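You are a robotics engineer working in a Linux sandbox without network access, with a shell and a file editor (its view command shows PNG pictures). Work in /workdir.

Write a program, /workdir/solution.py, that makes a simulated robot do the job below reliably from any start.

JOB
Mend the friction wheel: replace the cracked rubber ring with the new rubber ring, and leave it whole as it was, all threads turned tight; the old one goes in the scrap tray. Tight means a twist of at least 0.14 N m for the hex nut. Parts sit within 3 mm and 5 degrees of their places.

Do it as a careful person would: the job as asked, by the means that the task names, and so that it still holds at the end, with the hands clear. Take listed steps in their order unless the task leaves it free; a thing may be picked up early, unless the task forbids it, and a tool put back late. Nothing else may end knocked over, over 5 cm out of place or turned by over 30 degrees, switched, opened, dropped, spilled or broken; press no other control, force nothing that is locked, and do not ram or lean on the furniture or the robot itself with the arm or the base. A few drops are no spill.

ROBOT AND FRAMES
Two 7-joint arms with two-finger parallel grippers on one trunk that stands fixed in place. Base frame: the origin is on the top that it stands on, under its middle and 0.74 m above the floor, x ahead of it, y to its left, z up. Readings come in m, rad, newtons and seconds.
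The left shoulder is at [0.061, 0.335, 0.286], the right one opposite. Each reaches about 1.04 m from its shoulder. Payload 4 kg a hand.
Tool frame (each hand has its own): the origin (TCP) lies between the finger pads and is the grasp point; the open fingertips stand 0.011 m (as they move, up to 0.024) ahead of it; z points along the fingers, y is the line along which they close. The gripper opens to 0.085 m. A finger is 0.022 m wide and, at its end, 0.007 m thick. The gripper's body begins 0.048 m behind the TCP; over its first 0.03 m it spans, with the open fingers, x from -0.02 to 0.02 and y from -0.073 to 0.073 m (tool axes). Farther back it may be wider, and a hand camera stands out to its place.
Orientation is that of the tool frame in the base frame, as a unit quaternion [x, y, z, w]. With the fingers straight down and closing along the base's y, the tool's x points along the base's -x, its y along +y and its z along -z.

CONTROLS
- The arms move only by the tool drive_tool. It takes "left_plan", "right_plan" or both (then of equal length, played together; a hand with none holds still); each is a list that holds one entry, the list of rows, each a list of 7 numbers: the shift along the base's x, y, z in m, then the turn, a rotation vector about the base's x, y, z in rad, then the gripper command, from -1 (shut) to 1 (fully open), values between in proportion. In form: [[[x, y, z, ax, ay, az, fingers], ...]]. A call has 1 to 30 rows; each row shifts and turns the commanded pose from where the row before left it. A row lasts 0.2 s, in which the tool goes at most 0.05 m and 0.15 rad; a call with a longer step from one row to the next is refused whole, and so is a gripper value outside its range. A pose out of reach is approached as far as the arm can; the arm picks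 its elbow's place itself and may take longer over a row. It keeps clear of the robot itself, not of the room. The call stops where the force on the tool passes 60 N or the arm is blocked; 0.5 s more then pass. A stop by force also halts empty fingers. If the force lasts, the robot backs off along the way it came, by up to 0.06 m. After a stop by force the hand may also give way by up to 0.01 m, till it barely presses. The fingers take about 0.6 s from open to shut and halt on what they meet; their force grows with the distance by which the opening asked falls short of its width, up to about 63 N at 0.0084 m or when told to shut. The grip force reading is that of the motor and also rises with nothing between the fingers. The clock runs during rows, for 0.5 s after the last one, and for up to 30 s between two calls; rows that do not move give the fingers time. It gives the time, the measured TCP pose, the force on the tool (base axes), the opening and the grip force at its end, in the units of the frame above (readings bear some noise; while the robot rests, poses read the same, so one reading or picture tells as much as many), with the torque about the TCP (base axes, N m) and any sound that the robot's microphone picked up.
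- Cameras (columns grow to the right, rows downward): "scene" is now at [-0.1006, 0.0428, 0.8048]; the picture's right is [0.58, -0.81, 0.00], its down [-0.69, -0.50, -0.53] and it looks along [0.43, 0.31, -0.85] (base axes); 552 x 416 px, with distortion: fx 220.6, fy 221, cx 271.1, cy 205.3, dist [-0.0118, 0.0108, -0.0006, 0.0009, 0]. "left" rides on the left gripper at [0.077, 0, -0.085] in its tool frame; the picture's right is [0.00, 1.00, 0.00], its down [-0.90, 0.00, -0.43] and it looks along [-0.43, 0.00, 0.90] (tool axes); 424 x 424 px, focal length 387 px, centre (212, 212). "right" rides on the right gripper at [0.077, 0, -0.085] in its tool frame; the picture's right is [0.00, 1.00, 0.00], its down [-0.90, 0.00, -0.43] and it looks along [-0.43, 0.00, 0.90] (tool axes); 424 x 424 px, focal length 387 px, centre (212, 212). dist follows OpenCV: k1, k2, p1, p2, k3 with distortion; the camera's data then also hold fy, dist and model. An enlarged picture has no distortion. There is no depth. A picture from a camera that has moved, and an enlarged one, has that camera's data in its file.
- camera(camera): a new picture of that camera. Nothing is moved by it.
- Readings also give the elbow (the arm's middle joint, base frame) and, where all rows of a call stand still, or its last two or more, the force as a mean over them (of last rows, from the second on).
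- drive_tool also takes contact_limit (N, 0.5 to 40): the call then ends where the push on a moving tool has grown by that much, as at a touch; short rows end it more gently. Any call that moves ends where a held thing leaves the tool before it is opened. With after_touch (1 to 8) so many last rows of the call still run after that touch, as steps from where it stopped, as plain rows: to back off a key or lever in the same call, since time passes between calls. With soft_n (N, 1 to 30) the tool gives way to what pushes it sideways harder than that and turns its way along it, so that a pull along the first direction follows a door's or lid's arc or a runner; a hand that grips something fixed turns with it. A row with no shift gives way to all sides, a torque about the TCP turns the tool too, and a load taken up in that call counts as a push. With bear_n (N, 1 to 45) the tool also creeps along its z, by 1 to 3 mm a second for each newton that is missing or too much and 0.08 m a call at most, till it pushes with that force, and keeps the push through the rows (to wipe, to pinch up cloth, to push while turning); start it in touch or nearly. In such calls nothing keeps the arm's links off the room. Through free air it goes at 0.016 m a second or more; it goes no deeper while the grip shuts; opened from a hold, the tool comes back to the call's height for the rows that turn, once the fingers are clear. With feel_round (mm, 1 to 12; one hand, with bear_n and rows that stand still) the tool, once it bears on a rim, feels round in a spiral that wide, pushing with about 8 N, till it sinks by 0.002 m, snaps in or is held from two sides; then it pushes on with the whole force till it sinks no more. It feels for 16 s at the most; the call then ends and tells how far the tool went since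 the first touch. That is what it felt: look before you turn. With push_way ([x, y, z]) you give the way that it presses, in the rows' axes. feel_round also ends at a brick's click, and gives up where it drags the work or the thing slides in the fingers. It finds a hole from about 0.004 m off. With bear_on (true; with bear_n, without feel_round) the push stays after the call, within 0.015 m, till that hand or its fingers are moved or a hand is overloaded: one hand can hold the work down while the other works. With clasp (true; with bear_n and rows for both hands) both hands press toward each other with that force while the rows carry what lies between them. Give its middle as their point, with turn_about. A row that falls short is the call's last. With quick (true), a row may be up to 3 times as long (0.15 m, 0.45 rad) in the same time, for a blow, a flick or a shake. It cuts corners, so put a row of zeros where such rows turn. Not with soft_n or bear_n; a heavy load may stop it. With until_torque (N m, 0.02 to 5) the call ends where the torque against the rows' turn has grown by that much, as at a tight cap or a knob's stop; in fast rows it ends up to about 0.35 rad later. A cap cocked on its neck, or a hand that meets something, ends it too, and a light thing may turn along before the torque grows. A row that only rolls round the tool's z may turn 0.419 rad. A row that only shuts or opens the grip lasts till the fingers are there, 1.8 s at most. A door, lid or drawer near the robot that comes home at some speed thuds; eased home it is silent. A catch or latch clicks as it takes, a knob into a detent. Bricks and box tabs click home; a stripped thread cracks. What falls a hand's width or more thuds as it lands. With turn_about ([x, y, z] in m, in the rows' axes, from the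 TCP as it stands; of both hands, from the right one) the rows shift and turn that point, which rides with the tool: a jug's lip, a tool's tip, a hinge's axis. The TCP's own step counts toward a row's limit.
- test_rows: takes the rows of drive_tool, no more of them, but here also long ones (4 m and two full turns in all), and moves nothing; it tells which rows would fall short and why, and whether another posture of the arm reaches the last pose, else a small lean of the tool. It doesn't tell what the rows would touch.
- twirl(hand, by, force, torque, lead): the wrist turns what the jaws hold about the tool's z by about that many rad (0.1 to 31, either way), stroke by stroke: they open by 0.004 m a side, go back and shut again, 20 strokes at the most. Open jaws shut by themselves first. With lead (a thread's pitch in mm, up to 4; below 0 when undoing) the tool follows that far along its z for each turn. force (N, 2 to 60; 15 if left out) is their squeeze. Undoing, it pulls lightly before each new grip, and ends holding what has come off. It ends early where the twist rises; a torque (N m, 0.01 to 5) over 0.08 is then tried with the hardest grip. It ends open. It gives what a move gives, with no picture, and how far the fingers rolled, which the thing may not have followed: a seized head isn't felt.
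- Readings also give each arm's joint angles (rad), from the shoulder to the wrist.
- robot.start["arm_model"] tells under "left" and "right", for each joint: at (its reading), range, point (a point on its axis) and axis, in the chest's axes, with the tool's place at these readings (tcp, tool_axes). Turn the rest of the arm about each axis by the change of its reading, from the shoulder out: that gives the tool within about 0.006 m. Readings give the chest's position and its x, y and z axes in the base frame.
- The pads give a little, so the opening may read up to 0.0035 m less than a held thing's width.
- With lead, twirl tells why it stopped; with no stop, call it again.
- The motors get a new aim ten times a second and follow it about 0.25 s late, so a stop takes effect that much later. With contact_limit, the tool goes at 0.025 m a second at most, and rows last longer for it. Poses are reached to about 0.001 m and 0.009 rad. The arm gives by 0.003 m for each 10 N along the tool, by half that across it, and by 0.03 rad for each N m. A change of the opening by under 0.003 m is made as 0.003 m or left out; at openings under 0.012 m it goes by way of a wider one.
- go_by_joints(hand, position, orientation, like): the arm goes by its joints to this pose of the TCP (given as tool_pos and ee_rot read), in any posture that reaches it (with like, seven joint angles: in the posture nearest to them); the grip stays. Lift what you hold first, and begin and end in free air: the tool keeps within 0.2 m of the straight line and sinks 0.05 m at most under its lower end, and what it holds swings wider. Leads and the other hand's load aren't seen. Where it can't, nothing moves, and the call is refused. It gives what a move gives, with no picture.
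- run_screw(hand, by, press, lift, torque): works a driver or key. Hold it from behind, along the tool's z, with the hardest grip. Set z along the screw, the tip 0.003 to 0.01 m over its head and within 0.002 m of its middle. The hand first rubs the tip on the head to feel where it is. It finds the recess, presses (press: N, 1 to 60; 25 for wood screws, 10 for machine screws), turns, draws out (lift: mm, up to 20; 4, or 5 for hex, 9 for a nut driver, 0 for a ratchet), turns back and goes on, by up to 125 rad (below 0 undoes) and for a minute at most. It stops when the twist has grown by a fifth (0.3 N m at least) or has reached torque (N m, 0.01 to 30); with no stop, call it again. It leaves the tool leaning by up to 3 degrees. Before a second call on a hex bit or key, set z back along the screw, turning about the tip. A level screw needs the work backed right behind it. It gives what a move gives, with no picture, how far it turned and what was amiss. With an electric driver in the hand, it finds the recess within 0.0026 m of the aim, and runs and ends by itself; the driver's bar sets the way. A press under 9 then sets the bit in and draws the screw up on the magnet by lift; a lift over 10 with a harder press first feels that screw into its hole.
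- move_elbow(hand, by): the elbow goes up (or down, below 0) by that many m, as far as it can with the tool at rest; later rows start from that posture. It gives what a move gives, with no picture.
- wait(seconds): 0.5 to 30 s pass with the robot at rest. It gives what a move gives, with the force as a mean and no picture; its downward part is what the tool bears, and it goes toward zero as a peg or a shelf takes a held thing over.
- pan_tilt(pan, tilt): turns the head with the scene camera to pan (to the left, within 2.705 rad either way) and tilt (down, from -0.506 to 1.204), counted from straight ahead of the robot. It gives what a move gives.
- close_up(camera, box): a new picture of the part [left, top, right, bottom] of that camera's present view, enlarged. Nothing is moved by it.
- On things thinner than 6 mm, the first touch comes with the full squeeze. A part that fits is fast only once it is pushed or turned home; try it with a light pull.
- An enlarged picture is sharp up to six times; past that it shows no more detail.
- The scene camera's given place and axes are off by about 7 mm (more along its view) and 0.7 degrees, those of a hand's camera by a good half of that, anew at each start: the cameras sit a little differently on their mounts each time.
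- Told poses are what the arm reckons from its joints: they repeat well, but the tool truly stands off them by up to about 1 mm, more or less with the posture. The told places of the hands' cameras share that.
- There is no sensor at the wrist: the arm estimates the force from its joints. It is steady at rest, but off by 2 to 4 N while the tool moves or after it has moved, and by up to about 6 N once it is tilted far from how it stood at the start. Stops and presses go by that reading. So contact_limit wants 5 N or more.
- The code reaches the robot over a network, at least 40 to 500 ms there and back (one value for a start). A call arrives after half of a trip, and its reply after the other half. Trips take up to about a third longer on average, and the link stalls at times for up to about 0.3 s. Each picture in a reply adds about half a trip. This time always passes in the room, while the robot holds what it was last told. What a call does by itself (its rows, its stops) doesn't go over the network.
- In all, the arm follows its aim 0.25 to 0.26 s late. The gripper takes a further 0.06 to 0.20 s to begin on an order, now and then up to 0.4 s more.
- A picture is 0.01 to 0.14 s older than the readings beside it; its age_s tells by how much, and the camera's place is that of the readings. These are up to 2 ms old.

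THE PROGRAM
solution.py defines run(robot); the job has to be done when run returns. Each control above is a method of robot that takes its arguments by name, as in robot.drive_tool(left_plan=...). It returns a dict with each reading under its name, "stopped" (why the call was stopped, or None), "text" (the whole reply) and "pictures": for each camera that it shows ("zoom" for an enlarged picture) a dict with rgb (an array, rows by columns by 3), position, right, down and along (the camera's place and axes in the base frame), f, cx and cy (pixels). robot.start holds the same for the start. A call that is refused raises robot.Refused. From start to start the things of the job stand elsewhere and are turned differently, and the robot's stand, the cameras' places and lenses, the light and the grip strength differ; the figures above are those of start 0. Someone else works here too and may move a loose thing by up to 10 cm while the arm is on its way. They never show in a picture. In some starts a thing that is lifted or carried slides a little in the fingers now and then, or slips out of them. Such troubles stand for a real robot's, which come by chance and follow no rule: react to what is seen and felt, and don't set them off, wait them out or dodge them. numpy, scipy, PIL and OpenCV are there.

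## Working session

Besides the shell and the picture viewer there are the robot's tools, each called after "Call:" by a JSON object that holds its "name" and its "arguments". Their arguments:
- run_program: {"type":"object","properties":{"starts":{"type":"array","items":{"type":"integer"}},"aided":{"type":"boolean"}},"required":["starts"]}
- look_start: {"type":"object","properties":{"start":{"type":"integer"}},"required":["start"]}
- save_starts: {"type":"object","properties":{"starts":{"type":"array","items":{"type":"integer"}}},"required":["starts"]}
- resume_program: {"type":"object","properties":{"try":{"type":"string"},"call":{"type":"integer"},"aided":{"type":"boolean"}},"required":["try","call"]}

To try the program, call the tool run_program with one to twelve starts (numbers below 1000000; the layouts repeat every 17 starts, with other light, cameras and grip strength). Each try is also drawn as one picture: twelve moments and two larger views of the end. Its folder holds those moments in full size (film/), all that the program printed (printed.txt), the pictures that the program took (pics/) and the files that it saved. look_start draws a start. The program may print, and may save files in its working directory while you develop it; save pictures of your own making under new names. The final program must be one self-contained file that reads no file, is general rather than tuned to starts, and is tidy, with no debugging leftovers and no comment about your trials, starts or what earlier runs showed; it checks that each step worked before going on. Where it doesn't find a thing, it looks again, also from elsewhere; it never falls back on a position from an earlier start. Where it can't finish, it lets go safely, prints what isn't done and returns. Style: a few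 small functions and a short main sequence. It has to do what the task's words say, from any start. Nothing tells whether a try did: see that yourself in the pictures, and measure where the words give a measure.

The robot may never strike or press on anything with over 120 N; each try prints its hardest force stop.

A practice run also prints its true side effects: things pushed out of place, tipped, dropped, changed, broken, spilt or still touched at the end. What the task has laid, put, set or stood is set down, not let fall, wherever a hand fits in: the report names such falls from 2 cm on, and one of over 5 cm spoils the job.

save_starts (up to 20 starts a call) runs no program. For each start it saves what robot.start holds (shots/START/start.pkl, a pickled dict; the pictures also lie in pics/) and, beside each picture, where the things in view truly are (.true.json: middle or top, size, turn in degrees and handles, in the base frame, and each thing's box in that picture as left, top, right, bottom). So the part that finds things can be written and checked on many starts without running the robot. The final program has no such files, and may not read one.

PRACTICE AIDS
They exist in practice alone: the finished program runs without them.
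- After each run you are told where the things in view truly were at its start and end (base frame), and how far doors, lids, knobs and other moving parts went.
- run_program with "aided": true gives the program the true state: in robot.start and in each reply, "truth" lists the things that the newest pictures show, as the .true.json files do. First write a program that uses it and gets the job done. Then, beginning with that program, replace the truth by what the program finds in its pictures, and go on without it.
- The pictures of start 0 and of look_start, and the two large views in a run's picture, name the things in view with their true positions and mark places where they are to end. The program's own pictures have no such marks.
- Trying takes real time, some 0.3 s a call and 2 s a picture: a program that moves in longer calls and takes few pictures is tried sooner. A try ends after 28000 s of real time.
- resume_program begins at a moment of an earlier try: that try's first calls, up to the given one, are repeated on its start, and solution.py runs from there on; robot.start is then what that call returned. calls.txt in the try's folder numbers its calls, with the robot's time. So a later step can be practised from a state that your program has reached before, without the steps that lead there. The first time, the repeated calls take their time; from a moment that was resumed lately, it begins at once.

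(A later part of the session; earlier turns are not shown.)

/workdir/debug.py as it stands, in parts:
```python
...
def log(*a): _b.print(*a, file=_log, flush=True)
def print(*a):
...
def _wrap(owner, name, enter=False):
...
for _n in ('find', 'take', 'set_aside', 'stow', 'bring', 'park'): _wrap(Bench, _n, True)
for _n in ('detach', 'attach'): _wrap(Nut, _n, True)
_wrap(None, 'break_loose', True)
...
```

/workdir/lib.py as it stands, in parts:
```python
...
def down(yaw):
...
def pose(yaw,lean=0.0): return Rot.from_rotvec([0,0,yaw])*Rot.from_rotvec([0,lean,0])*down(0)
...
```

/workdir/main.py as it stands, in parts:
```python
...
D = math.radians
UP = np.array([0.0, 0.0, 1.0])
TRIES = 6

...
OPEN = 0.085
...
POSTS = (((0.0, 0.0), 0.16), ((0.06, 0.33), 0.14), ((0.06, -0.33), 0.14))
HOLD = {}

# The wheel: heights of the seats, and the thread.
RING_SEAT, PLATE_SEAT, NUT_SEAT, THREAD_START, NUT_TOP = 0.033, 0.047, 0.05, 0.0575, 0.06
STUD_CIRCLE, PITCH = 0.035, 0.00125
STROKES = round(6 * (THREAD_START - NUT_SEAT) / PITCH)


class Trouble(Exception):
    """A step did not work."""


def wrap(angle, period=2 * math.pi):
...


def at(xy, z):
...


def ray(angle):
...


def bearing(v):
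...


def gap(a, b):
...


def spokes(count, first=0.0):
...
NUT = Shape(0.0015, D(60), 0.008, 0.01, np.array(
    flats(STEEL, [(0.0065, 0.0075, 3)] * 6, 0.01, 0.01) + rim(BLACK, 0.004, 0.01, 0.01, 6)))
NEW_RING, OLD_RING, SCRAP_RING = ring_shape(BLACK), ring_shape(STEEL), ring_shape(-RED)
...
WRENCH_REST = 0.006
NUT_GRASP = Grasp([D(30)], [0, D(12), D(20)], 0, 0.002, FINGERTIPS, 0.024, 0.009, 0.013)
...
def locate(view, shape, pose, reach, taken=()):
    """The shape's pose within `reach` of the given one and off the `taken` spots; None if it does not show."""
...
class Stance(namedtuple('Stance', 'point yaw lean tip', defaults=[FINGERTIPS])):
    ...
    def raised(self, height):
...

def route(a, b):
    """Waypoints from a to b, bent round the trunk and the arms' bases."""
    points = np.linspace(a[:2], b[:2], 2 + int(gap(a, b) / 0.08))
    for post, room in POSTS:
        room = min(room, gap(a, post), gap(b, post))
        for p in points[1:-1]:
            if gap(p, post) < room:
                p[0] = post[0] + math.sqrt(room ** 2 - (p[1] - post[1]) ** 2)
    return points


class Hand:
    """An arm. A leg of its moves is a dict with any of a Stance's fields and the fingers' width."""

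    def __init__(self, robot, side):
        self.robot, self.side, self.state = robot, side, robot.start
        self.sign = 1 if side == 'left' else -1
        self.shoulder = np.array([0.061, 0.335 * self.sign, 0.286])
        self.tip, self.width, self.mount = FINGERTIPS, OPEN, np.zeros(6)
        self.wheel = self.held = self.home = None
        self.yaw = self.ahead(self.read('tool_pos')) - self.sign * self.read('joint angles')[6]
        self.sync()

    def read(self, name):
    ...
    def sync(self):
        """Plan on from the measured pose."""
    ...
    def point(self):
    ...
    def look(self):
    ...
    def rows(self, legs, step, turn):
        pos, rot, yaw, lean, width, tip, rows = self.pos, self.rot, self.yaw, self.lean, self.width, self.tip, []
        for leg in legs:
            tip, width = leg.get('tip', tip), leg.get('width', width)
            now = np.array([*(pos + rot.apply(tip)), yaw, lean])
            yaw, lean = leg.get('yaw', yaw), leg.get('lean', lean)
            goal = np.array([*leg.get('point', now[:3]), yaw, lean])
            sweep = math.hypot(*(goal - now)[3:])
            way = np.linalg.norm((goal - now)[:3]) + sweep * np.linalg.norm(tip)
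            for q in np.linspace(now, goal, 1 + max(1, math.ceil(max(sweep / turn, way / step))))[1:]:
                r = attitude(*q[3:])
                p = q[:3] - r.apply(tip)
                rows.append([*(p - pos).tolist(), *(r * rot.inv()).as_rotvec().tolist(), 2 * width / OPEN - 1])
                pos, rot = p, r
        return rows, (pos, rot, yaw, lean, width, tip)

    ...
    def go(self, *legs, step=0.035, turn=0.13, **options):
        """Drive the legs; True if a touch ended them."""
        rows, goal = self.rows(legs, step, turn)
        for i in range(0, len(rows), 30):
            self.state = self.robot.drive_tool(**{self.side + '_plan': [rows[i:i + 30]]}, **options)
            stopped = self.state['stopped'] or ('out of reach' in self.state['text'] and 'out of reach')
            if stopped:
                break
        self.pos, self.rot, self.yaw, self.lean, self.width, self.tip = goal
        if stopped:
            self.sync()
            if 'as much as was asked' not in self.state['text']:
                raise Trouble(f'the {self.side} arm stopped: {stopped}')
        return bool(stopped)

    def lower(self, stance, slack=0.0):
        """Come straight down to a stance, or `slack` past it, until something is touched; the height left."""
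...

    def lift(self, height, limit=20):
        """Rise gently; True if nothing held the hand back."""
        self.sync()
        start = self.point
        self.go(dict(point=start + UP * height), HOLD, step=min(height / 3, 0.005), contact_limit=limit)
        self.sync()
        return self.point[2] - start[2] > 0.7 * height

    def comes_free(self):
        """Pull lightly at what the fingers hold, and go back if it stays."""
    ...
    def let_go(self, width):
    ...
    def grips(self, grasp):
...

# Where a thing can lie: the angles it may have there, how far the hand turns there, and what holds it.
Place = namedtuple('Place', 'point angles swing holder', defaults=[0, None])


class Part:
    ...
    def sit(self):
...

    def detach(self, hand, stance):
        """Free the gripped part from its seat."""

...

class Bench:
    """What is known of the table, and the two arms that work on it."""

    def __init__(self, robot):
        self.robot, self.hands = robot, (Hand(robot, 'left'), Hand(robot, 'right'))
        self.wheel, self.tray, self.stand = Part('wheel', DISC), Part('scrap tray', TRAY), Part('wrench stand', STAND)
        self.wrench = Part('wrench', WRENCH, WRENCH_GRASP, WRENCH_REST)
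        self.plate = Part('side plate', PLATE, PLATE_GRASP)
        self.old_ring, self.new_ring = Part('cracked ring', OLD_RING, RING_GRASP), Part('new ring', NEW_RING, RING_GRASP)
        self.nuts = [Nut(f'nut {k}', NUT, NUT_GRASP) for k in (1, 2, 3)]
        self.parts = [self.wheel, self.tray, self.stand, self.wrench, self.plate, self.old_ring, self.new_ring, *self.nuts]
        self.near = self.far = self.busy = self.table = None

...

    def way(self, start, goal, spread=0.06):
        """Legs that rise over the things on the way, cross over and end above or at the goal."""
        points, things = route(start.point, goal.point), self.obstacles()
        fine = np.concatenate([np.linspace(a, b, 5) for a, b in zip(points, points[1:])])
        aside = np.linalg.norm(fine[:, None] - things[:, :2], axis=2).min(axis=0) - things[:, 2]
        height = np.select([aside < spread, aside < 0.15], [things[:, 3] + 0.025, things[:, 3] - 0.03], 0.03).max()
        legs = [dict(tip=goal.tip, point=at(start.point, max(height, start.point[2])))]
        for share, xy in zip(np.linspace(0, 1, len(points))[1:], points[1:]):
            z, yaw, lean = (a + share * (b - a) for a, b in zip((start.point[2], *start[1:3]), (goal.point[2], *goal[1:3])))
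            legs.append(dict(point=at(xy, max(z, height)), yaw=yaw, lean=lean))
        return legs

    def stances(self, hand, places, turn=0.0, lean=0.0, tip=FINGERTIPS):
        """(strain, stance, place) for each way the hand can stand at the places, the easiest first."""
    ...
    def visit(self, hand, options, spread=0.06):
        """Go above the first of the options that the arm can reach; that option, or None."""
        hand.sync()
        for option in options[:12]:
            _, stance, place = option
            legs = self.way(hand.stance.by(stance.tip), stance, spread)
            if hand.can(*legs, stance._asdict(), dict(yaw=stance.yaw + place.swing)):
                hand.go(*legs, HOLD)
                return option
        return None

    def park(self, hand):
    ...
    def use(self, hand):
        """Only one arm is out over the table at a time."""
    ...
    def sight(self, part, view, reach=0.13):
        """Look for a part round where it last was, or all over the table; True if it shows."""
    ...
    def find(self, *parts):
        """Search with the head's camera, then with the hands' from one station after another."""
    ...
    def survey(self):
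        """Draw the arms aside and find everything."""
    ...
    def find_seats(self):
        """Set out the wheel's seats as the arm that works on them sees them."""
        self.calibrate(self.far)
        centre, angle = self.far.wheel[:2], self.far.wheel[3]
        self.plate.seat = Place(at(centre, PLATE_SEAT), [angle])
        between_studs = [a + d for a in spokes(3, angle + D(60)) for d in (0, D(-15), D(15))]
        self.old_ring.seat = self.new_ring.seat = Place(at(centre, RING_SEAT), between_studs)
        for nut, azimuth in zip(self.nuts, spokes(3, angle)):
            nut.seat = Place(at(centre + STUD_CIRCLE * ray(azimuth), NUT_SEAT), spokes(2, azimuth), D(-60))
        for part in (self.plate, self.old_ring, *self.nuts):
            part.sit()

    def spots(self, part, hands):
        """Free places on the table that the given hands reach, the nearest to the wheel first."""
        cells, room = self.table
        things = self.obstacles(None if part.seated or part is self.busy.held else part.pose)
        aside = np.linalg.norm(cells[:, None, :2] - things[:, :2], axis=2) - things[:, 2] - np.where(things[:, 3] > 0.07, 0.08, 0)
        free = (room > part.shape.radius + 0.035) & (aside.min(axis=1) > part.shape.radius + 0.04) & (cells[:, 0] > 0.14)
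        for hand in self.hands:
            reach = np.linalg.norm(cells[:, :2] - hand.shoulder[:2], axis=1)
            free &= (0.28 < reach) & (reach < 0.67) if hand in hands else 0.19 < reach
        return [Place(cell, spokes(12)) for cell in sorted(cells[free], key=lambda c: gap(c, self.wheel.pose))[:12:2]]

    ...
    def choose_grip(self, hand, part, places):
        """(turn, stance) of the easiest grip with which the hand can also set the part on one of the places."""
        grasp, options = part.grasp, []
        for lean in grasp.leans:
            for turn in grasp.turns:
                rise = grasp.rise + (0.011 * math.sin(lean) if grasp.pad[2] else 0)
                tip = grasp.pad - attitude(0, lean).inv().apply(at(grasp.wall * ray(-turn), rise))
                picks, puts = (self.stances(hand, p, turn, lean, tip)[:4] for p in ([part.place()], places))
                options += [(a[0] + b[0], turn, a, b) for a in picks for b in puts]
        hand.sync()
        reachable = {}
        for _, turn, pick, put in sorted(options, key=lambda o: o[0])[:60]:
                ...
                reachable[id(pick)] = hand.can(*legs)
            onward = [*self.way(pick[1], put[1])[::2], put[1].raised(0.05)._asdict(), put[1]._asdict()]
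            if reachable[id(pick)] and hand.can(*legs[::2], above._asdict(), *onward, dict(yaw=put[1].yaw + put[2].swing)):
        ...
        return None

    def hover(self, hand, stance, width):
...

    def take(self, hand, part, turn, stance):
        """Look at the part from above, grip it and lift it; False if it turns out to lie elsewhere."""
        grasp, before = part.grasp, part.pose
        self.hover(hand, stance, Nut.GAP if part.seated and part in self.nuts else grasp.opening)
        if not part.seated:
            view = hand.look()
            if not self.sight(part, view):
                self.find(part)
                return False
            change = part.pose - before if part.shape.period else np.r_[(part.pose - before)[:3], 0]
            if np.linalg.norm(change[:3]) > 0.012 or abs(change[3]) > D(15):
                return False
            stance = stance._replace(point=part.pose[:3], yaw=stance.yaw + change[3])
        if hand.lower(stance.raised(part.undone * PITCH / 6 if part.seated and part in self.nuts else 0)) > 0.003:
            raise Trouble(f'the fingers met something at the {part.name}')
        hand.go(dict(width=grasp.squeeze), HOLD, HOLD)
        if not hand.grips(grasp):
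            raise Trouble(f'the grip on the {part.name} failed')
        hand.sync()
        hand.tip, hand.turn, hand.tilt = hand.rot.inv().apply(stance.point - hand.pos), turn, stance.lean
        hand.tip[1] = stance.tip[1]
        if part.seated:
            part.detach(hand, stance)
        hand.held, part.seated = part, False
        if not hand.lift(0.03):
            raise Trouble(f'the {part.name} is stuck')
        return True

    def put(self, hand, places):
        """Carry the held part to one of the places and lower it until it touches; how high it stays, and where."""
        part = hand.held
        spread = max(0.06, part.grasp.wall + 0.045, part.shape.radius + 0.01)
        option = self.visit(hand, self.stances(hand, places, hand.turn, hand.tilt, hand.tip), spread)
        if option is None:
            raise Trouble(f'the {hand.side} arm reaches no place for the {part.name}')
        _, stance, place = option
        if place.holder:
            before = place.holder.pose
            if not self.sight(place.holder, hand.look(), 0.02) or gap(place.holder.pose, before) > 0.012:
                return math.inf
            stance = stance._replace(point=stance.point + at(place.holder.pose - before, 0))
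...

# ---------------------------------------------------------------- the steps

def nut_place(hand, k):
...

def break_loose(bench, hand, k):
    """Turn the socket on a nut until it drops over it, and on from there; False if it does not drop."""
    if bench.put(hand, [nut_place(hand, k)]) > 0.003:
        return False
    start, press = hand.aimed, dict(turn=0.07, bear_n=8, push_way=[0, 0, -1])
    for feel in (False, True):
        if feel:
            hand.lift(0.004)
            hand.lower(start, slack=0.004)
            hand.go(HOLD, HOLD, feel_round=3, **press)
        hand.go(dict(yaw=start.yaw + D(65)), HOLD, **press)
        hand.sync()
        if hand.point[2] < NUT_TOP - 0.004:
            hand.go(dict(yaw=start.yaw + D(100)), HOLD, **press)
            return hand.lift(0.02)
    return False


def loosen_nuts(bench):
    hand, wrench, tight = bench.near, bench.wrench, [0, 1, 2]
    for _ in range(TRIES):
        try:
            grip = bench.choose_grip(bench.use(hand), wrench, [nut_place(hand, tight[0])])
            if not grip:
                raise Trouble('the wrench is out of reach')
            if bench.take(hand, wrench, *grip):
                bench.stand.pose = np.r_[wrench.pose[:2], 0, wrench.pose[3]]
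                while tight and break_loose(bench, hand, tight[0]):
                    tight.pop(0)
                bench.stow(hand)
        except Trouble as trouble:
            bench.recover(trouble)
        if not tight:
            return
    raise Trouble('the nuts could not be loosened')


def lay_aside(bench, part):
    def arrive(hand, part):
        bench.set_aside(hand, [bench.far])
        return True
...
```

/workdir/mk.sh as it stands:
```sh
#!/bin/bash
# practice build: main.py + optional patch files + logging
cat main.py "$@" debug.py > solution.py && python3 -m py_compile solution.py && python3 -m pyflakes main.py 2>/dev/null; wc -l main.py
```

```bash
cd /workdir; for s in 35 38 40 44 46; do echo == $s; grep -E "<< (put|calib|choose)|socket|feel_round|test:" runs/025_start$s/log.txt | cut -c1-210 | head -16; done
```

```text
== 35
   #9 camera right ('hex nut', [0.165, -0.27, 0.055], 90.0, 0) ('hex nut', [0.217, -0.3, 0.055], 90.0, 0) ('hex nut', [0.217, -0.24, 0.055], 90.0, 0) ('socket ', [0.064, -0.099, 0.057], 91.0, 0) ('scrap t', [0.
<< calibrate  right -> None [ 0.1987 -0.2703 -0.     -1.0518] [ 2.9637  1.3164  2.1568  3.7584 -4.1235 -5.2108]
<< choose_grip  right wrench  -> (3.1416 [ 0.0585 -0.1031  0.006 ] y90 l25)
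<< put  right  -> 0.0000
<< put  right  -> -0.0014
<< put  right  -> -0.0003
   #53 camera right ('hex nut', [0.165, -0.27, 0.055], 141.0, 0) ('hex nut', [0.217, -0.3, 0.055], 180.0, 0) ('hex nut', [0.217, -0.24, 0.055], 136.0, 0) ('socket ', [0.062, -0.098, 0.142], 91.0, 0)
<< put  right  -> -0.0002
   #60 camera left ('socket ', [0.063, -0.098, 0.057], 91.0, 0)
<< calibrate  left -> None [ 0.1996 -0.2697 -0.     -1.0464] [ 2.8374  1.1579 -7.4485  8.4848 -0.0576  1.2617]
<< choose_grip  left nut 1  -> (0.5236 [ 0.2171 -0.3     0.05  ] y-30 l0)
<< choose_grip  left nut 1  -> (0.5236 [ 0.2171 -0.3     0.05  ] y-30 l0)
<< choose_grip  left nut 1  -> (0.5236 [ 0.2171 -0.3     0.05  ] y-30 l0)
<< choose_grip  left nut 1  -> (0.5236 [ 0.2171 -0.3     0.05  ] y-30 l0)
<< choose_grip  left nut 1  -> (0.5236 [ 0.2171 -0.3     0.05  ] y-30 l0)
<< choose_grip  left nut 1  -> (0.5236 [ 0.2171 -0.3     0.05  ] y-30 l0)
== 38
   #9 camera right ('hex nut', [0.165, -0.22, 0.055], 90.0, 0) ('hex nut', [0.217, -0.25, 0.055], 90.0, 0) ('hex nut', [0.217, -0.19, 0.055], 90.0, 0) ('socket ', [0.074, -0.152, 0.057], 92.0, 0) ('wrench ', [0
<< calibrate  right -> None [ 0.1997 -0.2187  0.     -1.0438] [  0.7445  -3.4474 -13.3104  -2.375   -4.5372  -3.745 ]
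<< choose_grip  right wrench  -> (3.1416 [ 0.0723 -0.1468  0.006 ] y91 l25)
<< put  right  -> 0.0000
   #42 drive r t=96 tip [ 0.2192 -0.2513  0.0585] y-20 l26 w0.0157 g68 F [-1  3  7] q [ 0.3  0.3  0.3 -0.2] feel_round=3 bear_n=8 
<< put  right  -> 0.0000
   #52 drive r t=140 tip [ 0.2189 -0.1905  0.059 ] y-1 l24 w0.0157 g68 F [ 2  0 10] q [ 0.5  0.3  0.1 -0.3] feel_round=3 bear_n=8 
<< put  right  -> -0.0001
   #62 drive r t=184 tip [ 0.1663 -0.2208  0.059 ] y-0 l24 w0.0157 g68 F [1 2 9] q [ 0.4  0.2  0.  -0.3] feel_round=3 bear_n=8 
   #68 camera right ('hex nut', [0.165, -0.22, 0.055], 158.0, 0) ('hex nut', [0.217, -0.25, 0.055], 141.0, 0) ('socket ', [0.074, -0.151, 0.141], 92.0, 1)
<< put  right  -> 0.0001
   #74 camera left ('hex nut', [0.217, -0.19, 0.055], 158.0, 0) ('socket ', [0.073, -0.152, 0.057], 92.0, 0)
<< calibrate  left -> None [ 0.2006 -0.2187 -0.     -1.0468] [ -0.718    2.161  -13.5946   7.5071   2.4103   2.8654]
<< choose_grip  left nut 1  -> (0.5236 [ 0.2181 -0.249   0.05  ] y-30 l0)
<< choose_grip  left nut 1  -> (0.5236 [ 0.2181 -0.249   0.05  ] y-30 l0)
<< choose_grip  left nut 1  -> (0.5236 [ 0.2181 -0.249   0.05  ] y-30 l0)
== 40
   #9 camera left ('hex nut', [0.115, 0.13, 0.055], 90.0, 0) ('hex nut', [0.168, 0.1, 0.055], 90.0, 0) ('hex nut', [0.168, 0.16, 0.055], 90.0, 0) ('socket ', [0.002, 0.2, 0.057], 88.0, 0) ('wrench ', [0.002, 0.
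<< calibrate  left -> None [ 0.1493  0.1295  0.     -1.0453] [ 3.2135 -5.4276  3.244   5.1429 -0.5548 -0.918 ]
<< choose_grip  left wrench  -> (0.0000 [0.0072 0.2153 0.006 ] y-91 l25)
<< choose_grip  left wrench  -> (0.0000 [0.0015 0.1971 0.006 ] y-92 l25)
<< put  left  -> -0.0014
<< put  left  -> -0.0010
<< put  left  -> -0.0010
   #50 camera left ('socket ', [0.002, 0.199, 0.142], 89.0, 0)
<< put  left  -> 0.0001
   #57 camera right ('hex nut', [0.115, 0.13, 0.055], 157.0, 0) ('hex nut', [0.168, 0.1, 0.055], 138.0, 0) ('hex nut', [0.168, 0.16, 0.055], 156.0, 0) ('socket ', [0.001, 0.2, 0.057], 88.0, 0)
<< calibrate  right -> None [ 0.1502  0.1288  0.     -1.0386] [ -4.5147   5.5115   8.4517  -0.4633 -10.1542  -0.9598]
<< choose_grip  right nut 1  -> (0.5236 [0.1679 0.0986 0.05  ] y150 l0)
<< choose_grip  right nut 1  -> (0.5236 [0.1679 0.0986 0.05  ] y150 l0)
<< choose_grip  right nut 1  -> (0.5236 [0.1679 0.0986 0.05  ] y150 l0)
<< choose_grip  right nut 1  -> (0.5236 [0.1679 0.0986 0.05  ] y150 l0)
<< choose_grip  right nut 1  -> (0.5236 [0.1679 0.0986 0.05  ] y150 l0)
== 44
   #6 camera scene ('new rub', [0.208, 0.237, 0.007], 96.0, 0) ('side pl', [0.15, 0.07, 0.056], -90.0, 0) ('cracked', [0.15, 0.07, 0.04], -90.0, 0) ('socket ', [0.255, -0.139, 0.057], -63.0, 0) ('wrench ', [0.2
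<< calibrate  left -> None [ 0.15    0.072   0.0006 -0.0016] [ -0.8232  -2.7442 -11.6114   3.4417  -7.1079  -1.6296]
   test: fall short: row 5 (row 5: the arm would meet the other arm; short by 0.041 m and 0.0 rad; another posture of the arm reaches the l
   test: fall short: row 5 (row 5: the arm would meet the other arm; short by 0.041 m and 0.0 rad; another posture of the arm reaches the l
   test: fall short: row 5 (row 5: the arm would meet the other arm; short by 0.041 m and 0.0 rad; another posture of the arm reaches the l
   test: fall short: row 5 (row 5: the arm would meet the other arm; short by 0.041 m and 0.0 rad; another posture of the arm reaches the l
<< choose_grip  left wrench  -> (3.1416 [ 0.2631 -0.1406  0.006 ] y-241 l25)
<< put  left  -> -0.0009
   #39 drive l t=91 tip [0.1848 0.0715 0.0508] y-140 l25 w0.0157 g64 F [-4  3  7] q [ 0.9  0.5 -0.8  0.3] feel_round=3 bear_n=8 
<< put  left  -> 0.0007
<< put  left  -> -0.0006
   #57 camera left ('socket ', [0.256, -0.139, 0.143], -63.0, 0)
<< put  left  -> 0.0000
   #65 camera right ('hex nut', [0.185, 0.07, 0.056], 77.0, 0) ('hex nut', [0.133, 0.1, 0.055], -25.0, 0) ('hex nut', [0.133, 0.04, 0.055], -4.0, 0) ('socket ', [0.256, -0.138, 0.057], -64.0, 0)
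<< calibrate  right -> None [0.1497 0.0719 0.0006 0.0008] [ 0.4044  0.0727  1.1521 -7.4684 -4.3025 -0.5575]
<< choose_grip  right nut 1  -> (0.5236 [0.1847 0.0719 0.05  ] y30 l0)
== 46
   #9 camera right ('hex nut', [0.165, -0.22, 0.055], 90.0, 0) ('hex nut', [0.217, -0.25, 0.055], 90.0, 0) ('hex nut', [0.217, -0.19, 0.055], 90.0, 0) ('socket ', [0.074, -0.117, 0.057], 69.0, 0) ('wrench ', [0
<< calibrate  right -> None [ 0.2019 -0.2212 -0.     -1.0571] [ 0.6075 -1.6206 -3.4625  3.5651  8.4536 -1.7278]
<< choose_grip  right wrench  -> (0.0000 [ 0.0849 -0.1262  0.006 ] y68 l25)
<< put  right  -> -0.0006
<< put  right  -> -0.0004
   #38 drive r t=96 tip [ 0.2169 -0.1902  0.0585] y1 l26 w0.0156 g54 F [-3  4  7] q [ 0.5  0.3  0.1 -0.3] feel_round=3 bear_n=8 
<< put  right  -> -0.0006
   #50 camera right ('hex nut', [0.165, -0.22, 0.055], 156.0, 0) ('socket ', [0.077, -0.118, 0.142], 68.0, 1)
<< put  right  -> -0.0004
   #57 camera left ('hex nut', [0.217, -0.25, 0.055], 159.0, 0) ('hex nut', [0.218, -0.19, 0.055], 157.0, 0) ('socket ', [0.075, -0.117, 0.057], 68.0, 0)
<< calibrate  left -> None [ 0.2009 -0.2211  0.     -1.054 ] [ 0.6204  1.8121  3.739  -5.3673  9.1241  2.0378]
<< choose_grip  left nut 1  -> (0.5236 [ 0.2182 -0.2516  0.05  ] y-30 l0)
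<< choose_grip  left nut 1  -> (0.5236 [ 0.2182 -0.2516  0.05  ] y-30 l0)
<< choose_grip  left nut 1  -> (0.5236 [ 0.2182 -0.2516  0.05  ] y-30 l0)
<< choose_grip  left nut 1  -> (0.5236 [ 0.2182 -0.2516  0.05  ] y-30 l0)
<< choose_grip  left nut 1  -> (0.5236 [ 0.2182 -0.2516  0.05  ] y-30 l0)
```

```bash
cd /workdir; cp main.py main_v1.py; python3 - <<'EOF'
import re
s = open('main.py').read()
def rep(a, b, n=1):
    global s
    assert s.count(a) == n, (s.count(a), a)
    s = s.replace(a, b)
def between(a, b, new):
    global s
    i = s.index(a); j = s.index(b, i)
    s = s[:i] + new + s[j:]

rep("TRIES = 6", "TRIES = 8")
rep("""STUD_CIRCLE, PITCH = 0.035, 0.00125
STROKES = round(6 * (THREAD_START - NUT_SEAT) / PITCH)
""", """STUD_CIRCLE, STROKE_RISE = 0.035, 0.00125 / 6
""")
rep("HOLD = {}\n", "HOLD, PRESS = {}, dict(bear_n=8, push_way=[0, 0, -1])\n")
between("def route(a, b):", "class Hand:", '''def route(a, b, shoulder):
    """Waypoints from a to b, bent round the trunk and the arms' bases, and widely round the arm's own shoulder."""
    points = np.linspace(a[:2], b[:2], 2 + int(gap(a, b) / 0.08))
    for post, widest in (*POSTS, (shoulder, 0.27)):
        for p in points[1:-1]:
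            room = min(widest, *(gap(end, post) + 0.4 * gap(end, p) for end in (a, b)))
            if gap(p, post) < room:
                p[0] = post[0] + math.sqrt(room ** 2 - (p[1] - post[1]) ** 2)
    return points


''')
rep("        self.wheel = self.held = self.home = None\n", "        self.wheel = self.home = self.held = self.grip = self.aimed = None\n")
rep("2 * width / OPEN - 1])", "min(2 * width / OPEN - 1, 1)])")
rep("""            if 'as much as was asked' not in self.state['text']:""", """            if 'as much as was asked' not in self.state['text'] and 'feel_round' not in options:""")
rep("""    def lift(self, height, limit=20):""", '''    def feel_round(self, stance, radius):
        """Bear down and search round for a way in; the height left to the stance."""
        self.go(HOLD, HOLD, feel_round=radius, **PRESS)
        self.sync()
        return self.point[2] - stance.point[2]

    def lift(self, height, limit=20):''')
rep('''# Where a thing can lie: the angles it may have there, how far the hand turns there, and what holds it.
Place = namedtuple('Place', 'point angles swing holder', defaults=[0, None])
''', '''# Where a thing can lie: the angles it may have there, how far the hand turns there, and what holds it.
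Place = namedtuple('Place', 'point angles swing holder', defaults=[0, None])
''')
between("    def detach(self, hand, stance):\n        \"\"\"Free", "class Bench:", '''    def loosen(self, hand, stance):
        """Get the seated part ready to be taken; the stance to take it from."""
        return stance

    def detach(self, hand, stance):
        """Free the gripped part from its seat."""

    def attach(self, hand, left):
        """Bring the held part home, from `left` over its seat; False if it does not go on."""
        return left < 0.002 or hand.feel_round(hand.aimed, 4) < 0.002


class Nut(Part):
    """Turned by the fingertips, a sixth of a turn at a stroke, so that they stay clear of the hub.

    Its seat is the start of the thread; `lowest` is what the fingers feel of its top when it is run down.
    """

    lowest = None

    def strokes(self, hand, stance, way, count=1, squeeze=NUT_GRASP.squeeze, sweep=D(60)):
        """Let go, turn back, grip and turn on, `count` times; way is 1 to undo and -1 to do up."""
        start = stance._replace(yaw=stance.yaw - D(30) * (1 + way))
        stroke = [dict(width=NUT_GRASP.opening), start._asdict(), HOLD, dict(width=squeeze),
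                  dict(point=start.point + UP * way * STROKE_RISE, yaw=start.yaw + way * sweep), HOLD]
        for done in range(0, count, 3):
            hand.go(stroke[0])
            hand.sync()
            hand.go(*(stroke * min(3, count - done))[1:], turn=0.36, quick=True)

    def feel_top(self, hand, stance):
        """Touch the top with shut fingers, and end with them open round the nut."""
        hand.go(dict(width=NUT_GRASP.opening), stance.raised(0.024)._asdict(), dict(width=0), HOLD)
        top = hand.lower(stance)
        hand.go(stance.raised(0.024)._asdict(), dict(width=NUT_GRASP.opening), HOLD)
        if hand.lower(stance) > 0.003:
            raise Trouble(f'the fingers do not get round the {self.name}')
        return top

    def feel_axis(self, hand, stance):
        """Each grip draws the hand onto the stud's axis along the line of closing; two of them fix it."""
        lines = ray(stance.yaw + np.array([D(90), D(30)]))
        levels = []
        for line in lines:
            hand.go(dict(yaw=hand.yaw + wrap(bearing(line) - D(90) - hand.yaw)), HOLD, dict(width=NUT_GRASP.squeeze), HOLD)
            if not hand.grips(NUT_GRASP):
                raise Trouble(f'the grip on the {self.name} failed')
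            levels.append(line @ (hand.read('tool_pos') + Rot.from_quat(hand.read('ee_rot')).apply(stance.tip))[:2])
            hand.go(dict(width=NUT_GRASP.opening))
        self.seat.point[:2] = np.linalg.solve(lines, levels)

    def spin(self, hand, stance, height):
        """Run it along the stud to `height` strokes over its lowest; the low stance that it is turned from."""
        for _ in range(TRIES):
            low = stance._replace(point=at(self.seat.point, NUT_SEAT))
            top = self.feel_top(hand, low)
            if self.lowest is None:
                self.feel_axis(hand, low)
                self.lowest, low = top, stance._replace(point=at(self.seat.point, NUT_SEAT))
            count = round(height - (top - self.lowest) / STROKE_RISE)
            if abs(count) <= 3:
                return low
            self.strokes(hand, low, np.sign(count), abs(count))
        raise Trouble(f'the {self.name} does not turn')

    def loosen(self, hand, stance):
        return self.spin(hand, stance, 30).raised(THREAD_START - NUT_SEAT)

    def detach(self, hand, stance):
        for _ in range(16):
            if hand.comes_free():
                return
            self.strokes(hand, stance, 1)
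        raise Trouble(f'the {self.name} does not come off')

    def attach(self, hand, left):
        for feel in (False, True) if left < 0.003 else ():
            if feel:
                hand.lower(hand.aimed, slack=0.004)
                hand.feel_round(hand.aimed, 3)
            hand.go(HOLD, dict(yaw=hand.aimed.yaw - D(60)), HOLD, bear_n=5, push_way=[0, 0, -1])
            if not hand.comes_free():
                return True
        return False

    def tighten(self, hand, stance):
        """Run it down until it wedges the fingers apart, then finish with a hard grip."""
        low = self.spin(hand, stance, 2)
        for _ in range(12):
            self.strokes(hand, low, -1, sweep=D(30))
            if hand.read('gripper_width') < NUT_GRASP.width + 0.0008:
                hand.go(dict(yaw=low.yaw - D(60)), HOLD)
            if hand.read('gripper_width') >= NUT_GRASP.width + 0.0008:
                return self.strokes(hand, low, -1, squeeze=FINAL[self.name])
        raise Trouble(f'the {self.name} does not get tight')


''')
rep("[Nut(f'nut {k}', NUT, NUT_GRASP) for k in (1, 2, 3)]", "[Nut(f'{nth} nut', NUT, NUT_GRASP) for nth in ('first', 'second', 'third')]")
rep("class Trouble(", "FINAL = {'first nut': 0.009, 'second nut': 0.007, 'third nut': 0.004}\n\n\nclass Trouble(")
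rep("def way(self, start, goal, spread=0.06):", "def way(self, hand, start, goal, spread=0.06):")
rep("route(start.point, goal.point)", "route(start.point, goal.point, hand.shoulder)")
s = s.replace("self.way(hand.stance", "self.way(hand, hand.stance").replace("self.way(pick[1]", "self.way(hand, pick[1]")
rep("ray(azimuth), NUT_SEAT), spokes(2, azimuth), D(-60))", "ray(azimuth), THREAD_START), spokes(2, azimuth), D(-60))")
rep("""    def spots(self, part, hands):""", '''    def centre_seats(self):
        """The studs, found by touch, give the wheel's middle better than the camera does."""
        for part in (self.plate, self.old_ring):
            part.seat.point[:2] = np.mean([nut.seat.point[:2] for nut in self.nuts], axis=0)

    def spots(self, part, hands):''')
between("    def take(self, hand", "# ---------------------------------------------------------------- the steps", '''    def take(self, hand, part, turn, stance):
        """Look at the part from above, grip it and lift it; False if it turns out to lie elsewhere."""
        grasp, before = part.grasp, part.pose
        self.hover(hand, stance, grasp.opening)
        if part.seated:
            stance = part.loosen(hand, stance)
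        elif not self.sight(part, hand.look()):
            self.find(part)
            return False
        else:
            change = (part.pose - before) * (1, 1, 1, bool(part.shape.period))
            if np.linalg.norm(change[:3]) > 0.012 or abs(change[3]) > D(15):
                return False
            stance = stance._replace(point=part.pose[:3], yaw=stance.yaw + change[3])
        if hand.lower(stance) > 0.003:
            raise Trouble(f'the fingers met something at the {part.name}')
        hand.go(dict(width=grasp.squeeze), HOLD, HOLD)
        if not hand.grips(grasp):
            raise Trouble(f'the grip on the {part.name} failed')
        if part.seated:
            part.detach(hand, stance)
        hand.held, hand.grip, part.seated = part, (turn, stance.lean, stance.tip), False
        if not hand.lift(0.03):
            raise Trouble(f'the {part.name} is stuck')
        return True

    def put(self, hand, places):
        """Carry the held part to one of the places and lower it until it touches; how high over the place it stays."""
        part = hand.held
        spread = max(0.06, part.grasp.wall + 0.045, part.shape.radius + 0.01)
        option = self.visit(hand, self.stances(hand, places, *hand.grip), spread)
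        if option is None:
            raise Trouble(f'the {hand.side} arm reaches no place for the {part.name}')
        _, stance, place = option
        if place.holder:
            before = place.holder.pose
            if not self.sight(place.holder, hand.look(), 0.02) or gap(place.holder.pose, before) > 0.012:
                return math.inf
            stance = stance._replace(point=stance.point + at(place.holder.pose - before, 0))
        hand.aimed = stance
        left = hand.lower(stance, slack=0.004)
        if not hand.grips(part.grasp):
            raise Trouble(f'the {part.name} has left the hand')
        return left

    def release(self, hand):
        part = hand.held
        part.pose = np.r_[hand.aimed.point, hand.aimed.yaw - hand.grip[0]]
        hand.let_go(part.grasp.opening)

    def set_aside(self, hand, hands):
        """Set the held part on the table, where the given hands reach it, and see how it lies."""
        part, spots = hand.held, self.spots(hand.held, hands)
        for _ in range(3):
            if -0.003 < self.put(hand, spots) < 0.015:
                self.release(hand)
                if not self.sight(part, hand.look()):
                    self.find(part)
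                return
            hand.lift(0.03)
            spots = [s for s in self.spots(part, hands) if gap(s.point, hand.aimed.point) > 0.03]
        raise Trouble(f'there is no room for the {part.name}')

    def stow(self, hand):
        """Stand the wrench in its stand again, turned as it was."""
        for _ in range(3):
            left = self.put(hand, [Place(at(self.stand.pose, WRENCH_REST), [self.wrench.pose[3]], holder=self.stand)])
            if 0.022 < left < 0.06:
                left = hand.feel_round(hand.aimed, 10)
            if left <= 0.022:
                return self.release(hand)
            hand.lift(0.02)
            self.sight(self.stand, hand.look())
        raise Trouble('the wrench does not go into its stand')

    def recover(self):
        """After a mishap: set down what the hand still holds, or note where it was lost, and draw back."""
        hand = self.busy
        part = hand.held
        hand.sync()
        if part and hand.grips(part.grasp):
            hand.lift(0.02)
            return self.stow(hand) if part is self.wrench else self.set_aside(hand, [self.far])
        if part:
            part.pose = np.r_[hand.point[:2], part.rest, part.pose[3]]
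        hand.let_go(hand.read('gripper_width') + 0.008)
        self.park(hand)

    def persist(self, what, attempt):
        """Repeat an attempt until it returns True, recovering from mishaps in between."""
        mishap = False
        for _ in range(TRIES):
            try:
                if mishap:
                    self.recover()
                mishap = False
                if attempt():
                    return
            except Trouble as trouble:
                print('Trying again:', trouble)
                mishap = True
        raise Trouble(f'could not {what}')

    def bring(self, part, places, arrive):
        """Take a part to one of its places, by way of the table where one arm cannot do it all."""
        def attempt():
            takers = [self.far] if part.seated else [self.far, self.near]
            finishers = [self.far] if part.seat and places()[0] is part.seat else takers
            for hand, direct in [(h, True) for h in finishers] + [(h, False) for h in takers]:
                grip = self.choose_grip(self.use(hand), part, places() if direct else self.spots(part, self.hands))
                if grip:
                    break
            else:
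                raise Trouble(f'no arm can move the {part.name}')
            if self.take(hand, part, *grip) and direct and arrive(hand):
                return True
            if hand.held:
                hand.lift(0.02)
                self.set_aside(hand, [self.far] if direct else self.hands)
        self.persist(f'move the {part.name}', attempt)


''')
s = s[:s.index("def break_loose(")] + '''def break_loose(bench, hand, k):
    """Turn the socket on a nut until it drops over it, and on from there; False if it does not drop."""
    if bench.put(hand, [nut_place(hand, k)]) > 0.0035:
        return False
    start = hand.aimed
    for feel in (False, True):
        if feel:
            hand.lift(0.014)
            hand.lower(start, slack=0.004)
            hand.feel_round(start, 3)
        hand.go(dict(yaw=start.yaw + D(65)), HOLD, turn=0.07, **PRESS)
        hand.sync()
        if hand.point[2] < NUT_TOP - 0.004:
            hand.go(dict(yaw=start.yaw + D(100)), HOLD, turn=0.07, **PRESS)
            return hand.lift(0.02)
    return False


def loosen_nuts(bench):
    hand, wrench, tight = bench.near, bench.wrench, [0, 1, 2]

    def attempt():
        if tight:
            grip = bench.choose_grip(bench.use(hand), wrench, [nut_place(hand, tight[0])])
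            if not grip:
                raise Trouble('the wrench is out of reach')
            if not bench.take(hand, wrench, *grip):
                return False
            bench.stand.pose = np.r_[wrench.pose[:2], 0, wrench.pose[3]]
            while tight and break_loose(bench, hand, tight[0]):
                tight.pop(0)
            bench.stow(hand)
        return not tight
    bench.persist('loosen the nuts', attempt)


def lay_aside(bench, part):
    def arrive(hand):
        bench.set_aside(hand, [bench.far])
        return True
    bench.bring(part, lambda: bench.spots(part, [bench.far]), arrive)


def scrap(bench, ring):
    def places():
        return [Place(at(bench.tray.pose, 0.004), spokes(12), holder=bench.tray)]

    def arrive(hand):
        if bench.put(hand, places()) > 0.012:
            return False
        bench.release(hand)
        return locate(hand.look(), SCRAP_RING, ring.pose, 0.03) is not None
    bench.bring(ring, places, arrive)


def install(bench, part):
    def arrive(hand):
        if not part.attach(hand, bench.put(hand, [part.seat])):
            return False
        bench.release(hand)
        part.sit()
        return True
    bench.bring(part, lambda: [part.seat], arrive)


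def tighten(bench, nut):
    def attempt():
        grip = bench.choose_grip(bench.use(bench.far), nut, [nut.seat])
        if not grip:
            raise Trouble(f'the {nut.name} is out of reach')
        bench.hover(bench.far, grip[1], NUT_GRASP.opening)
        nut.tighten(bench.far, grip[1])
        bench.far.let_go(NUT_GRASP.opening)
        return True
    bench.persist(f'tighten the {nut.name}', attempt)


def run(robot):
    bench = Bench(robot)
    try:
        bench.survey()
        loosen_nuts(bench)
        bench.find_seats()
        for nut in bench.nuts:
            lay_aside(bench, nut)
        bench.centre_seats()
        lay_aside(bench, bench.plate)
        scrap(bench, bench.old_ring)
        for part in (bench.new_ring, bench.plate, *bench.nuts):
            install(bench, part)
        for nut in bench.nuts:
            tighten(bench, nut)
        print('The wheel is mended.')
    except Trouble as trouble:
        print('Not done:', trouble)
        bench.recover()
    bench.park(bench.busy)
'''
open('main.py', 'w').write(s)

d = open('debug.py').read()
d = d.replace("for _n in ('detach', 'attach'): _wrap(Nut, _n, True)", """for _n in ('detach', 'attach', 'spin'): _wrap(Nut, _n, True)
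_wrap(Nut, 'feel_top'); _wrap(Part, 'attach', True)
_fa = Nut.feel_axis
def _fa2(s, hand, stance):
    b = s.seat.point.copy(); _fa(s, hand, stance); log('<< feel_axis', b, '->', s.seat.point)
Nut.feel_axis = _fa2
_tg = Nut.tighten
def _tg2(s, hand, stance):
    _tg(s, hand, stance); hand.let_go(0.024); hand.look()
Nut.tighten = _tg2""")
open('debug.py', 'w').write(d)
EOF
./mk.sh
```

```text
941 main.py
```

```bash
cd /workdir; python3 - <<'EOF'
s = open('main.py').read()
def rep(a, b, n=1):
    global s
    assert s.count(a) == n, (s.count(a), a)
    s = s.replace(a, b)
rep("""        if part.seated:
            part.detach(hand, stance)
        hand.held, hand.grip, part.seated = part, (turn, stance.lean, stance.tip), False
""", """        hand.sync()
        tip = hand.rot.inv().apply(stance.point - hand.pos)
        tip[1] = stance.tip[1]
        if part.seated:
            part.detach(hand, stance)
        hand.held, hand.grip, part.seated = part, (turn, stance.lean, tip), False
""")
rep("return left < 0.002 or hand.feel_round(hand.aimed, 4) < 0.002", "return left < 0.002 or left < 0.02 and hand.feel_round(hand.aimed, 4) < 0.002")
open('main.py', 'w').write(s)
EOF
./mk.sh
```

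```text
944 main.py
```

Call:
{"name": "run_program", "arguments": {"starts": [34,35,36,40,44,46], "aided": true}}

```text
start 34: the program ran to its end; ended at 1168 s after 493 calls; force stops 0; side effects: none; picture: runs/026_start34/film.png
truly, at the start (base frame, m): new rubber ring middle [0.259, 0.083, 0.007], turned 17.0 degrees; side plate middle [0.2, 0.28, 0.056], turned 90.0 degrees; cracked rubber ring middle [0.2, 0.28, 0.04], turned 90.0 degrees; scrap tray middle [0.24, 0.617, 0.015], turned 74.0 degrees
truly, at the end (base frame, m): new rubber ring middle [0.263, 0.489, 0.025], turned 90.0 degrees; side plate middle [0.301, -0.059, 0.009], turned 151.0 degrees; hex nut middle [0.361, 0.12, 0.005], turned -120.0 degrees; hex nut middle [0.338, 0.181, 0.005], turned -180.0 degrees; cracked rubber ring middle [0.204, 0.278, 0.042], turned 89.0 degrees; scrap top [0.24, 0.618, 0.004], turned 74.0 degrees; scrap tray middle [0.24, 0.618, 0.015], turned 74.0 degrees; wrench stand middle [0.073, 0.467, 0.019], turned 85.0 degrees
Trying again: the right arm stopped: stopped in row 6 (right hand): the held thing left the tool; the commanded pose is now the measured one
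Trying again: the left arm stopped: stopped in row 7 (left hand): the held thing left the tool; the commanded pose is now the measured one
Trying again: cracked ring is not to be found
Trying again: cracked ring is not to be found
Trying again: cracked ring is not to be found
Trying again: cracked ring is not to be found
Not done: could not move the cracked ring

start 35: the program ran to its end; ended at 807 s after 318 calls; force stops 0; side effects: fw worn is still touched; picture: runs/026_start35/film.png
truly, at the start (base frame, m): new rubber ring middle [0.243, -0.515, 0.007], turned 154.0 degrees; side plate middle [0.2, -0.27, 0.056], turned 90.0 degrees; cracked rubber ring middle [0.2, -0.27, 0.04], turned 90.0 degrees; scrap top [0.255, -0.07, 0.004], turned 65.0 degrees; scrap tray middle [0.255, -0.07, 0.015], turned 65.0 degrees
truly, at the end (base frame, m): new rubber ring middle [0.243, -0.515, 0.007], turned 154.0 degrees; side plate middle [0.339, 0.179, 0.009], turned -31.0 degrees; hex nut middle [0.2, 0.081, 0.005], turned 0.0 degrees; hex nut middle [0.299, 0.08, 0.005], turned 60.0 degrees; cracked rubber ring middle [0.246, -0.076, 0.278], turned 105.0 degrees; scrap top [0.255, -0.07, 0.004], turned 65.0 degrees; scrap tray middle [0.255, -0.07, 0.015], turned 65.0 degrees; socket wrench middle [0.063, -0.098, 0.057], turned 91.0 degrees; wrench stand middle [0.064, -0.099, 0.019], turned 91.0 degrees; leaflet middle [-0.1, -0.422, 0.133], turned 92.0 degrees
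Trying again: the left arm reaches no place for the cracked ring
Trying again: the left arm reaches no place for the cracked ring
Trying again: the left arm reaches no place for the cracked ring
Trying again: the left arm reaches no place for the cracked ring
Trying again: the left arm reaches no place for the cracked ring
Trying again: the left arm reaches no place for the cracked ring
Trying again: the left arm reaches no place for the cracked ring
Trying again: the left arm reaches no place for the cracked ring
Not done: could not move the cracked ring
CRASH Trouble('the left arm reaches no place for the cracked ring')

start 36: the program ran to its end; ended at 897 s after 323 calls; force stops 0; side effects: fw worn is still touched; picture: runs/026_start36/film.png
truly, at the start (base frame, m): new rubber ring middle [0.248, -0.514, 0.007], turned 108.0 degrees; side plate middle [0.2, -0.32, 0.056], turned 90.0 degrees; hex nut middle [0.165, -0.32, 0.055], turned 90.0 degrees; hex nut middle [0.217, -0.35, 0.055], turned 90.0 degrees; cracked rubber ring middle [0.2, -0.32, 0.04], turned 90.0 degrees; scrap top [0.278, -0.074, 0.004], turned 113.0 degrees; scrap tray middle [0.278, -0.074, 0.015], turned 113.0 degrees
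truly, at the end (base frame, m): new rubber ring middle [0.248, -0.514, 0.007], turned 108.0 degrees; side plate middle [0.321, 0.22, 0.009], turned 30.0 degrees; hex nut middle [0.321, 0.101, 0.005], turned 30.0 degrees; cracked rubber ring middle [0.275, -0.063, 0.278], turned -180.0 degrees; scrap top [0.278, -0.074, 0.004], turned 113.0 degrees; scrap tray middle [0.278, -0.074, 0.015], turned 113.0 degrees; socket wrench middle [0.075, -0.169, 0.057], turned 109.0 degrees; wrench stand middle [0.075, -0.169, 0.019], turned 109.0 degrees
Trying again: the left arm reaches no place for the cracked ring
Trying again: the left arm reaches no place for the cracked ring
Trying again: the left arm reaches no place for the cracked ring
Trying again: the left arm reaches no place for the cracked ring
Trying again: the left arm reaches no place for the cracked ring
Trying again: the left arm reaches no place for the cracked ring
Trying again: the left arm reaches no place for the cracked ring
Trying again: the left arm reaches no place for the cracked ring
Not done: could not move the cracked ring
CRASH Trouble('the left arm reaches no place for the cracked ring')

start 40: the program ran to its end; ended at 797 s after 310 calls; force stops 0; side effects: fw worn is still touched; picture: runs/026_start40/film.png
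truly, at the start (base frame, m): new rubber ring middle [0.315, 0.055, 0.007], turned 58.0 degrees; side plate middle [0.15, 0.13, 0.056], turned 90.0 degrees; cracked rubber ring middle [0.15, 0.13, 0.04], turned 90.0 degrees; scrap top [0.234, 0.346, 0.004], turned 86.0 degrees
truly, at the end (base frame, m): new rubber ring middle [0.315, 0.055, 0.007], turned 58.0 degrees; side plate middle [0.3, -0.099, 0.009], turned 150.0 degrees; hex nut middle [0.26, 0.201, 0.005], turned 90.0 degrees; cracked rubber ring middle [0.239, 0.364, 0.266], turned 15.0 degrees; scrap top [0.234, 0.346, 0.004], turned 86.0 degrees; scrap tray middle [0.234, 0.346, 0.015], turned 86.0 degrees; socket wrench middle [0.002, 0.2, 0.057], turned 88.0 degrees; wrench stand middle [0.002, 0.2, 0.019], turned 88.0 degrees
Trying again: the right arm reaches no place for the cracked ring
Trying again: the right arm reaches no place for the cracked ring
Trying again: the right arm reaches no place for the cracked ring
Trying again: the right arm reaches no place for the cracked ring
Trying again: the right arm reaches no place for the cracked ring
Trying again: the right arm reaches no place for the cracked ring
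Trying again: the right arm reaches no place for the cracked ring
Trying again: the right arm reaches no place for the cracked ring
Not done: could not move the cracked ring
CRASH Trouble('the right arm stopped: out of reach')

start 44: the program ran to its end; ended at 740 s after 315 calls; force stops 0; side effects: fw worn is still touched; picture: runs/026_start44/film.png
truly, at the start (base frame, m): new rubber ring middle [0.208, 0.237, 0.007], turned 96.0 degrees; side plate middle [0.15, 0.07, 0.056], turned -90.0 degrees; cracked rubber ring middle [0.15, 0.07, 0.04], turned -90.0 degrees; scrap top [0.07, -0.179, 0.004], turned -88.0 degrees; leaflet middle [0.449, 0.081, 0.133], turned -88.0 degrees; gearbox oil bottle middle [0.579, 0.4, 0.528], turned -107.0 degrees; socket wrench middle [0.255, -0.139, 0.057], turned -63.0 degrees; wrench stand middle [0.255, -0.139, 0.019], turned -63.0 degrees
truly, at the end (base frame, m): new rubber ring middle [0.208, 0.237, 0.007], turned 96.0 degrees; side plate middle [0.341, -0.44, 0.009], turned 90.0 degrees; cracked rubber ring middle [0.088, -0.175, 0.32], turned -3.0 degrees; scrap top [0.07, -0.179, 0.004], turned -88.0 degrees; socket wrench middle [0.255, -0.138, 0.057], turned -64.0 degrees; scrap tray middle [0.07, -0.179, 0.015], turned -88.0 degrees; wrench stand middle [0.255, -0.139, 0.019], turned -63.0 degrees; gearbox oil bottle middle [0.579, 0.4, 0.528], turned -107.0 degrees
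Trying again: the right arm reaches no place for the cracked ring
Trying again: the right arm reaches no place for the cracked ring
Trying again: the right arm reaches no place for the cracked ring
Trying again: the right arm reaches no place for the cracked ring
Trying again: the right arm reaches no place for the cracked ring
Trying again: the right arm reaches no place for the cracked ring
Trying again: the right arm reaches no place for the cracked ring
Trying again: the right arm reaches no place for the cracked ring
Not done: could not move the cracked ring
CRASH Trouble('the right arm reaches no place for the cracked ring')

start 46: the program ran to its end; ended at 772 s after 306 calls; force stops 0; side effects: fw worn is still touched; picture: runs/026_start46/film.png
truly, at the start (base frame, m): new rubber ring middle [0.309, -0.401, 0.007], turned 178.0 degrees; side plate middle [0.2, -0.22, 0.056], turned 90.0 degrees; cracked rubber ring middle [0.2, -0.22, 0.04], turned 90.0 degrees; scrap top [0.288, 0.053, 0.004], turned 115.0 degrees; scrap tray middle [0.288, 0.053, 0.015], turned 115.0 degrees
truly, at the end (base frame, m): new rubber ring middle [0.309, -0.401, 0.007], turned 178.0 degrees; side plate middle [0.341, 0.259, 0.009], turned -180.0 degrees; cracked rubber ring middle [0.299, 0.043, 0.278], turned -165.0 degrees; scrap top [0.288, 0.053, 0.004], turned 115.0 degrees; scrap tray middle [0.288, 0.053, 0.015], turned 115.0 degrees; socket wrench middle [0.075, -0.117, 0.057], turned 68.0 degrees; wrench stand middle [0.074, -0.117, 0.019], turned 69.0 degrees
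Trying again: the left arm reaches no place for the cracked ring
Trying again: the left arm reaches no place for the cracked ring
Trying again: the left arm reaches no place for the cracked ring
Trying again: the left arm reaches no place for the cracked ring
Trying again: the left arm reaches no place for the cracked ring
Trying again: the left arm reaches no place for the cracked ring
Trying again: the left arm reaches no place for the cracked ring
Trying again: the left arm reaches no place for the cracked ring
Not done: could not move the cracked ring
CRASH Trouble('the left arm reaches no place for the cracked ring')
```

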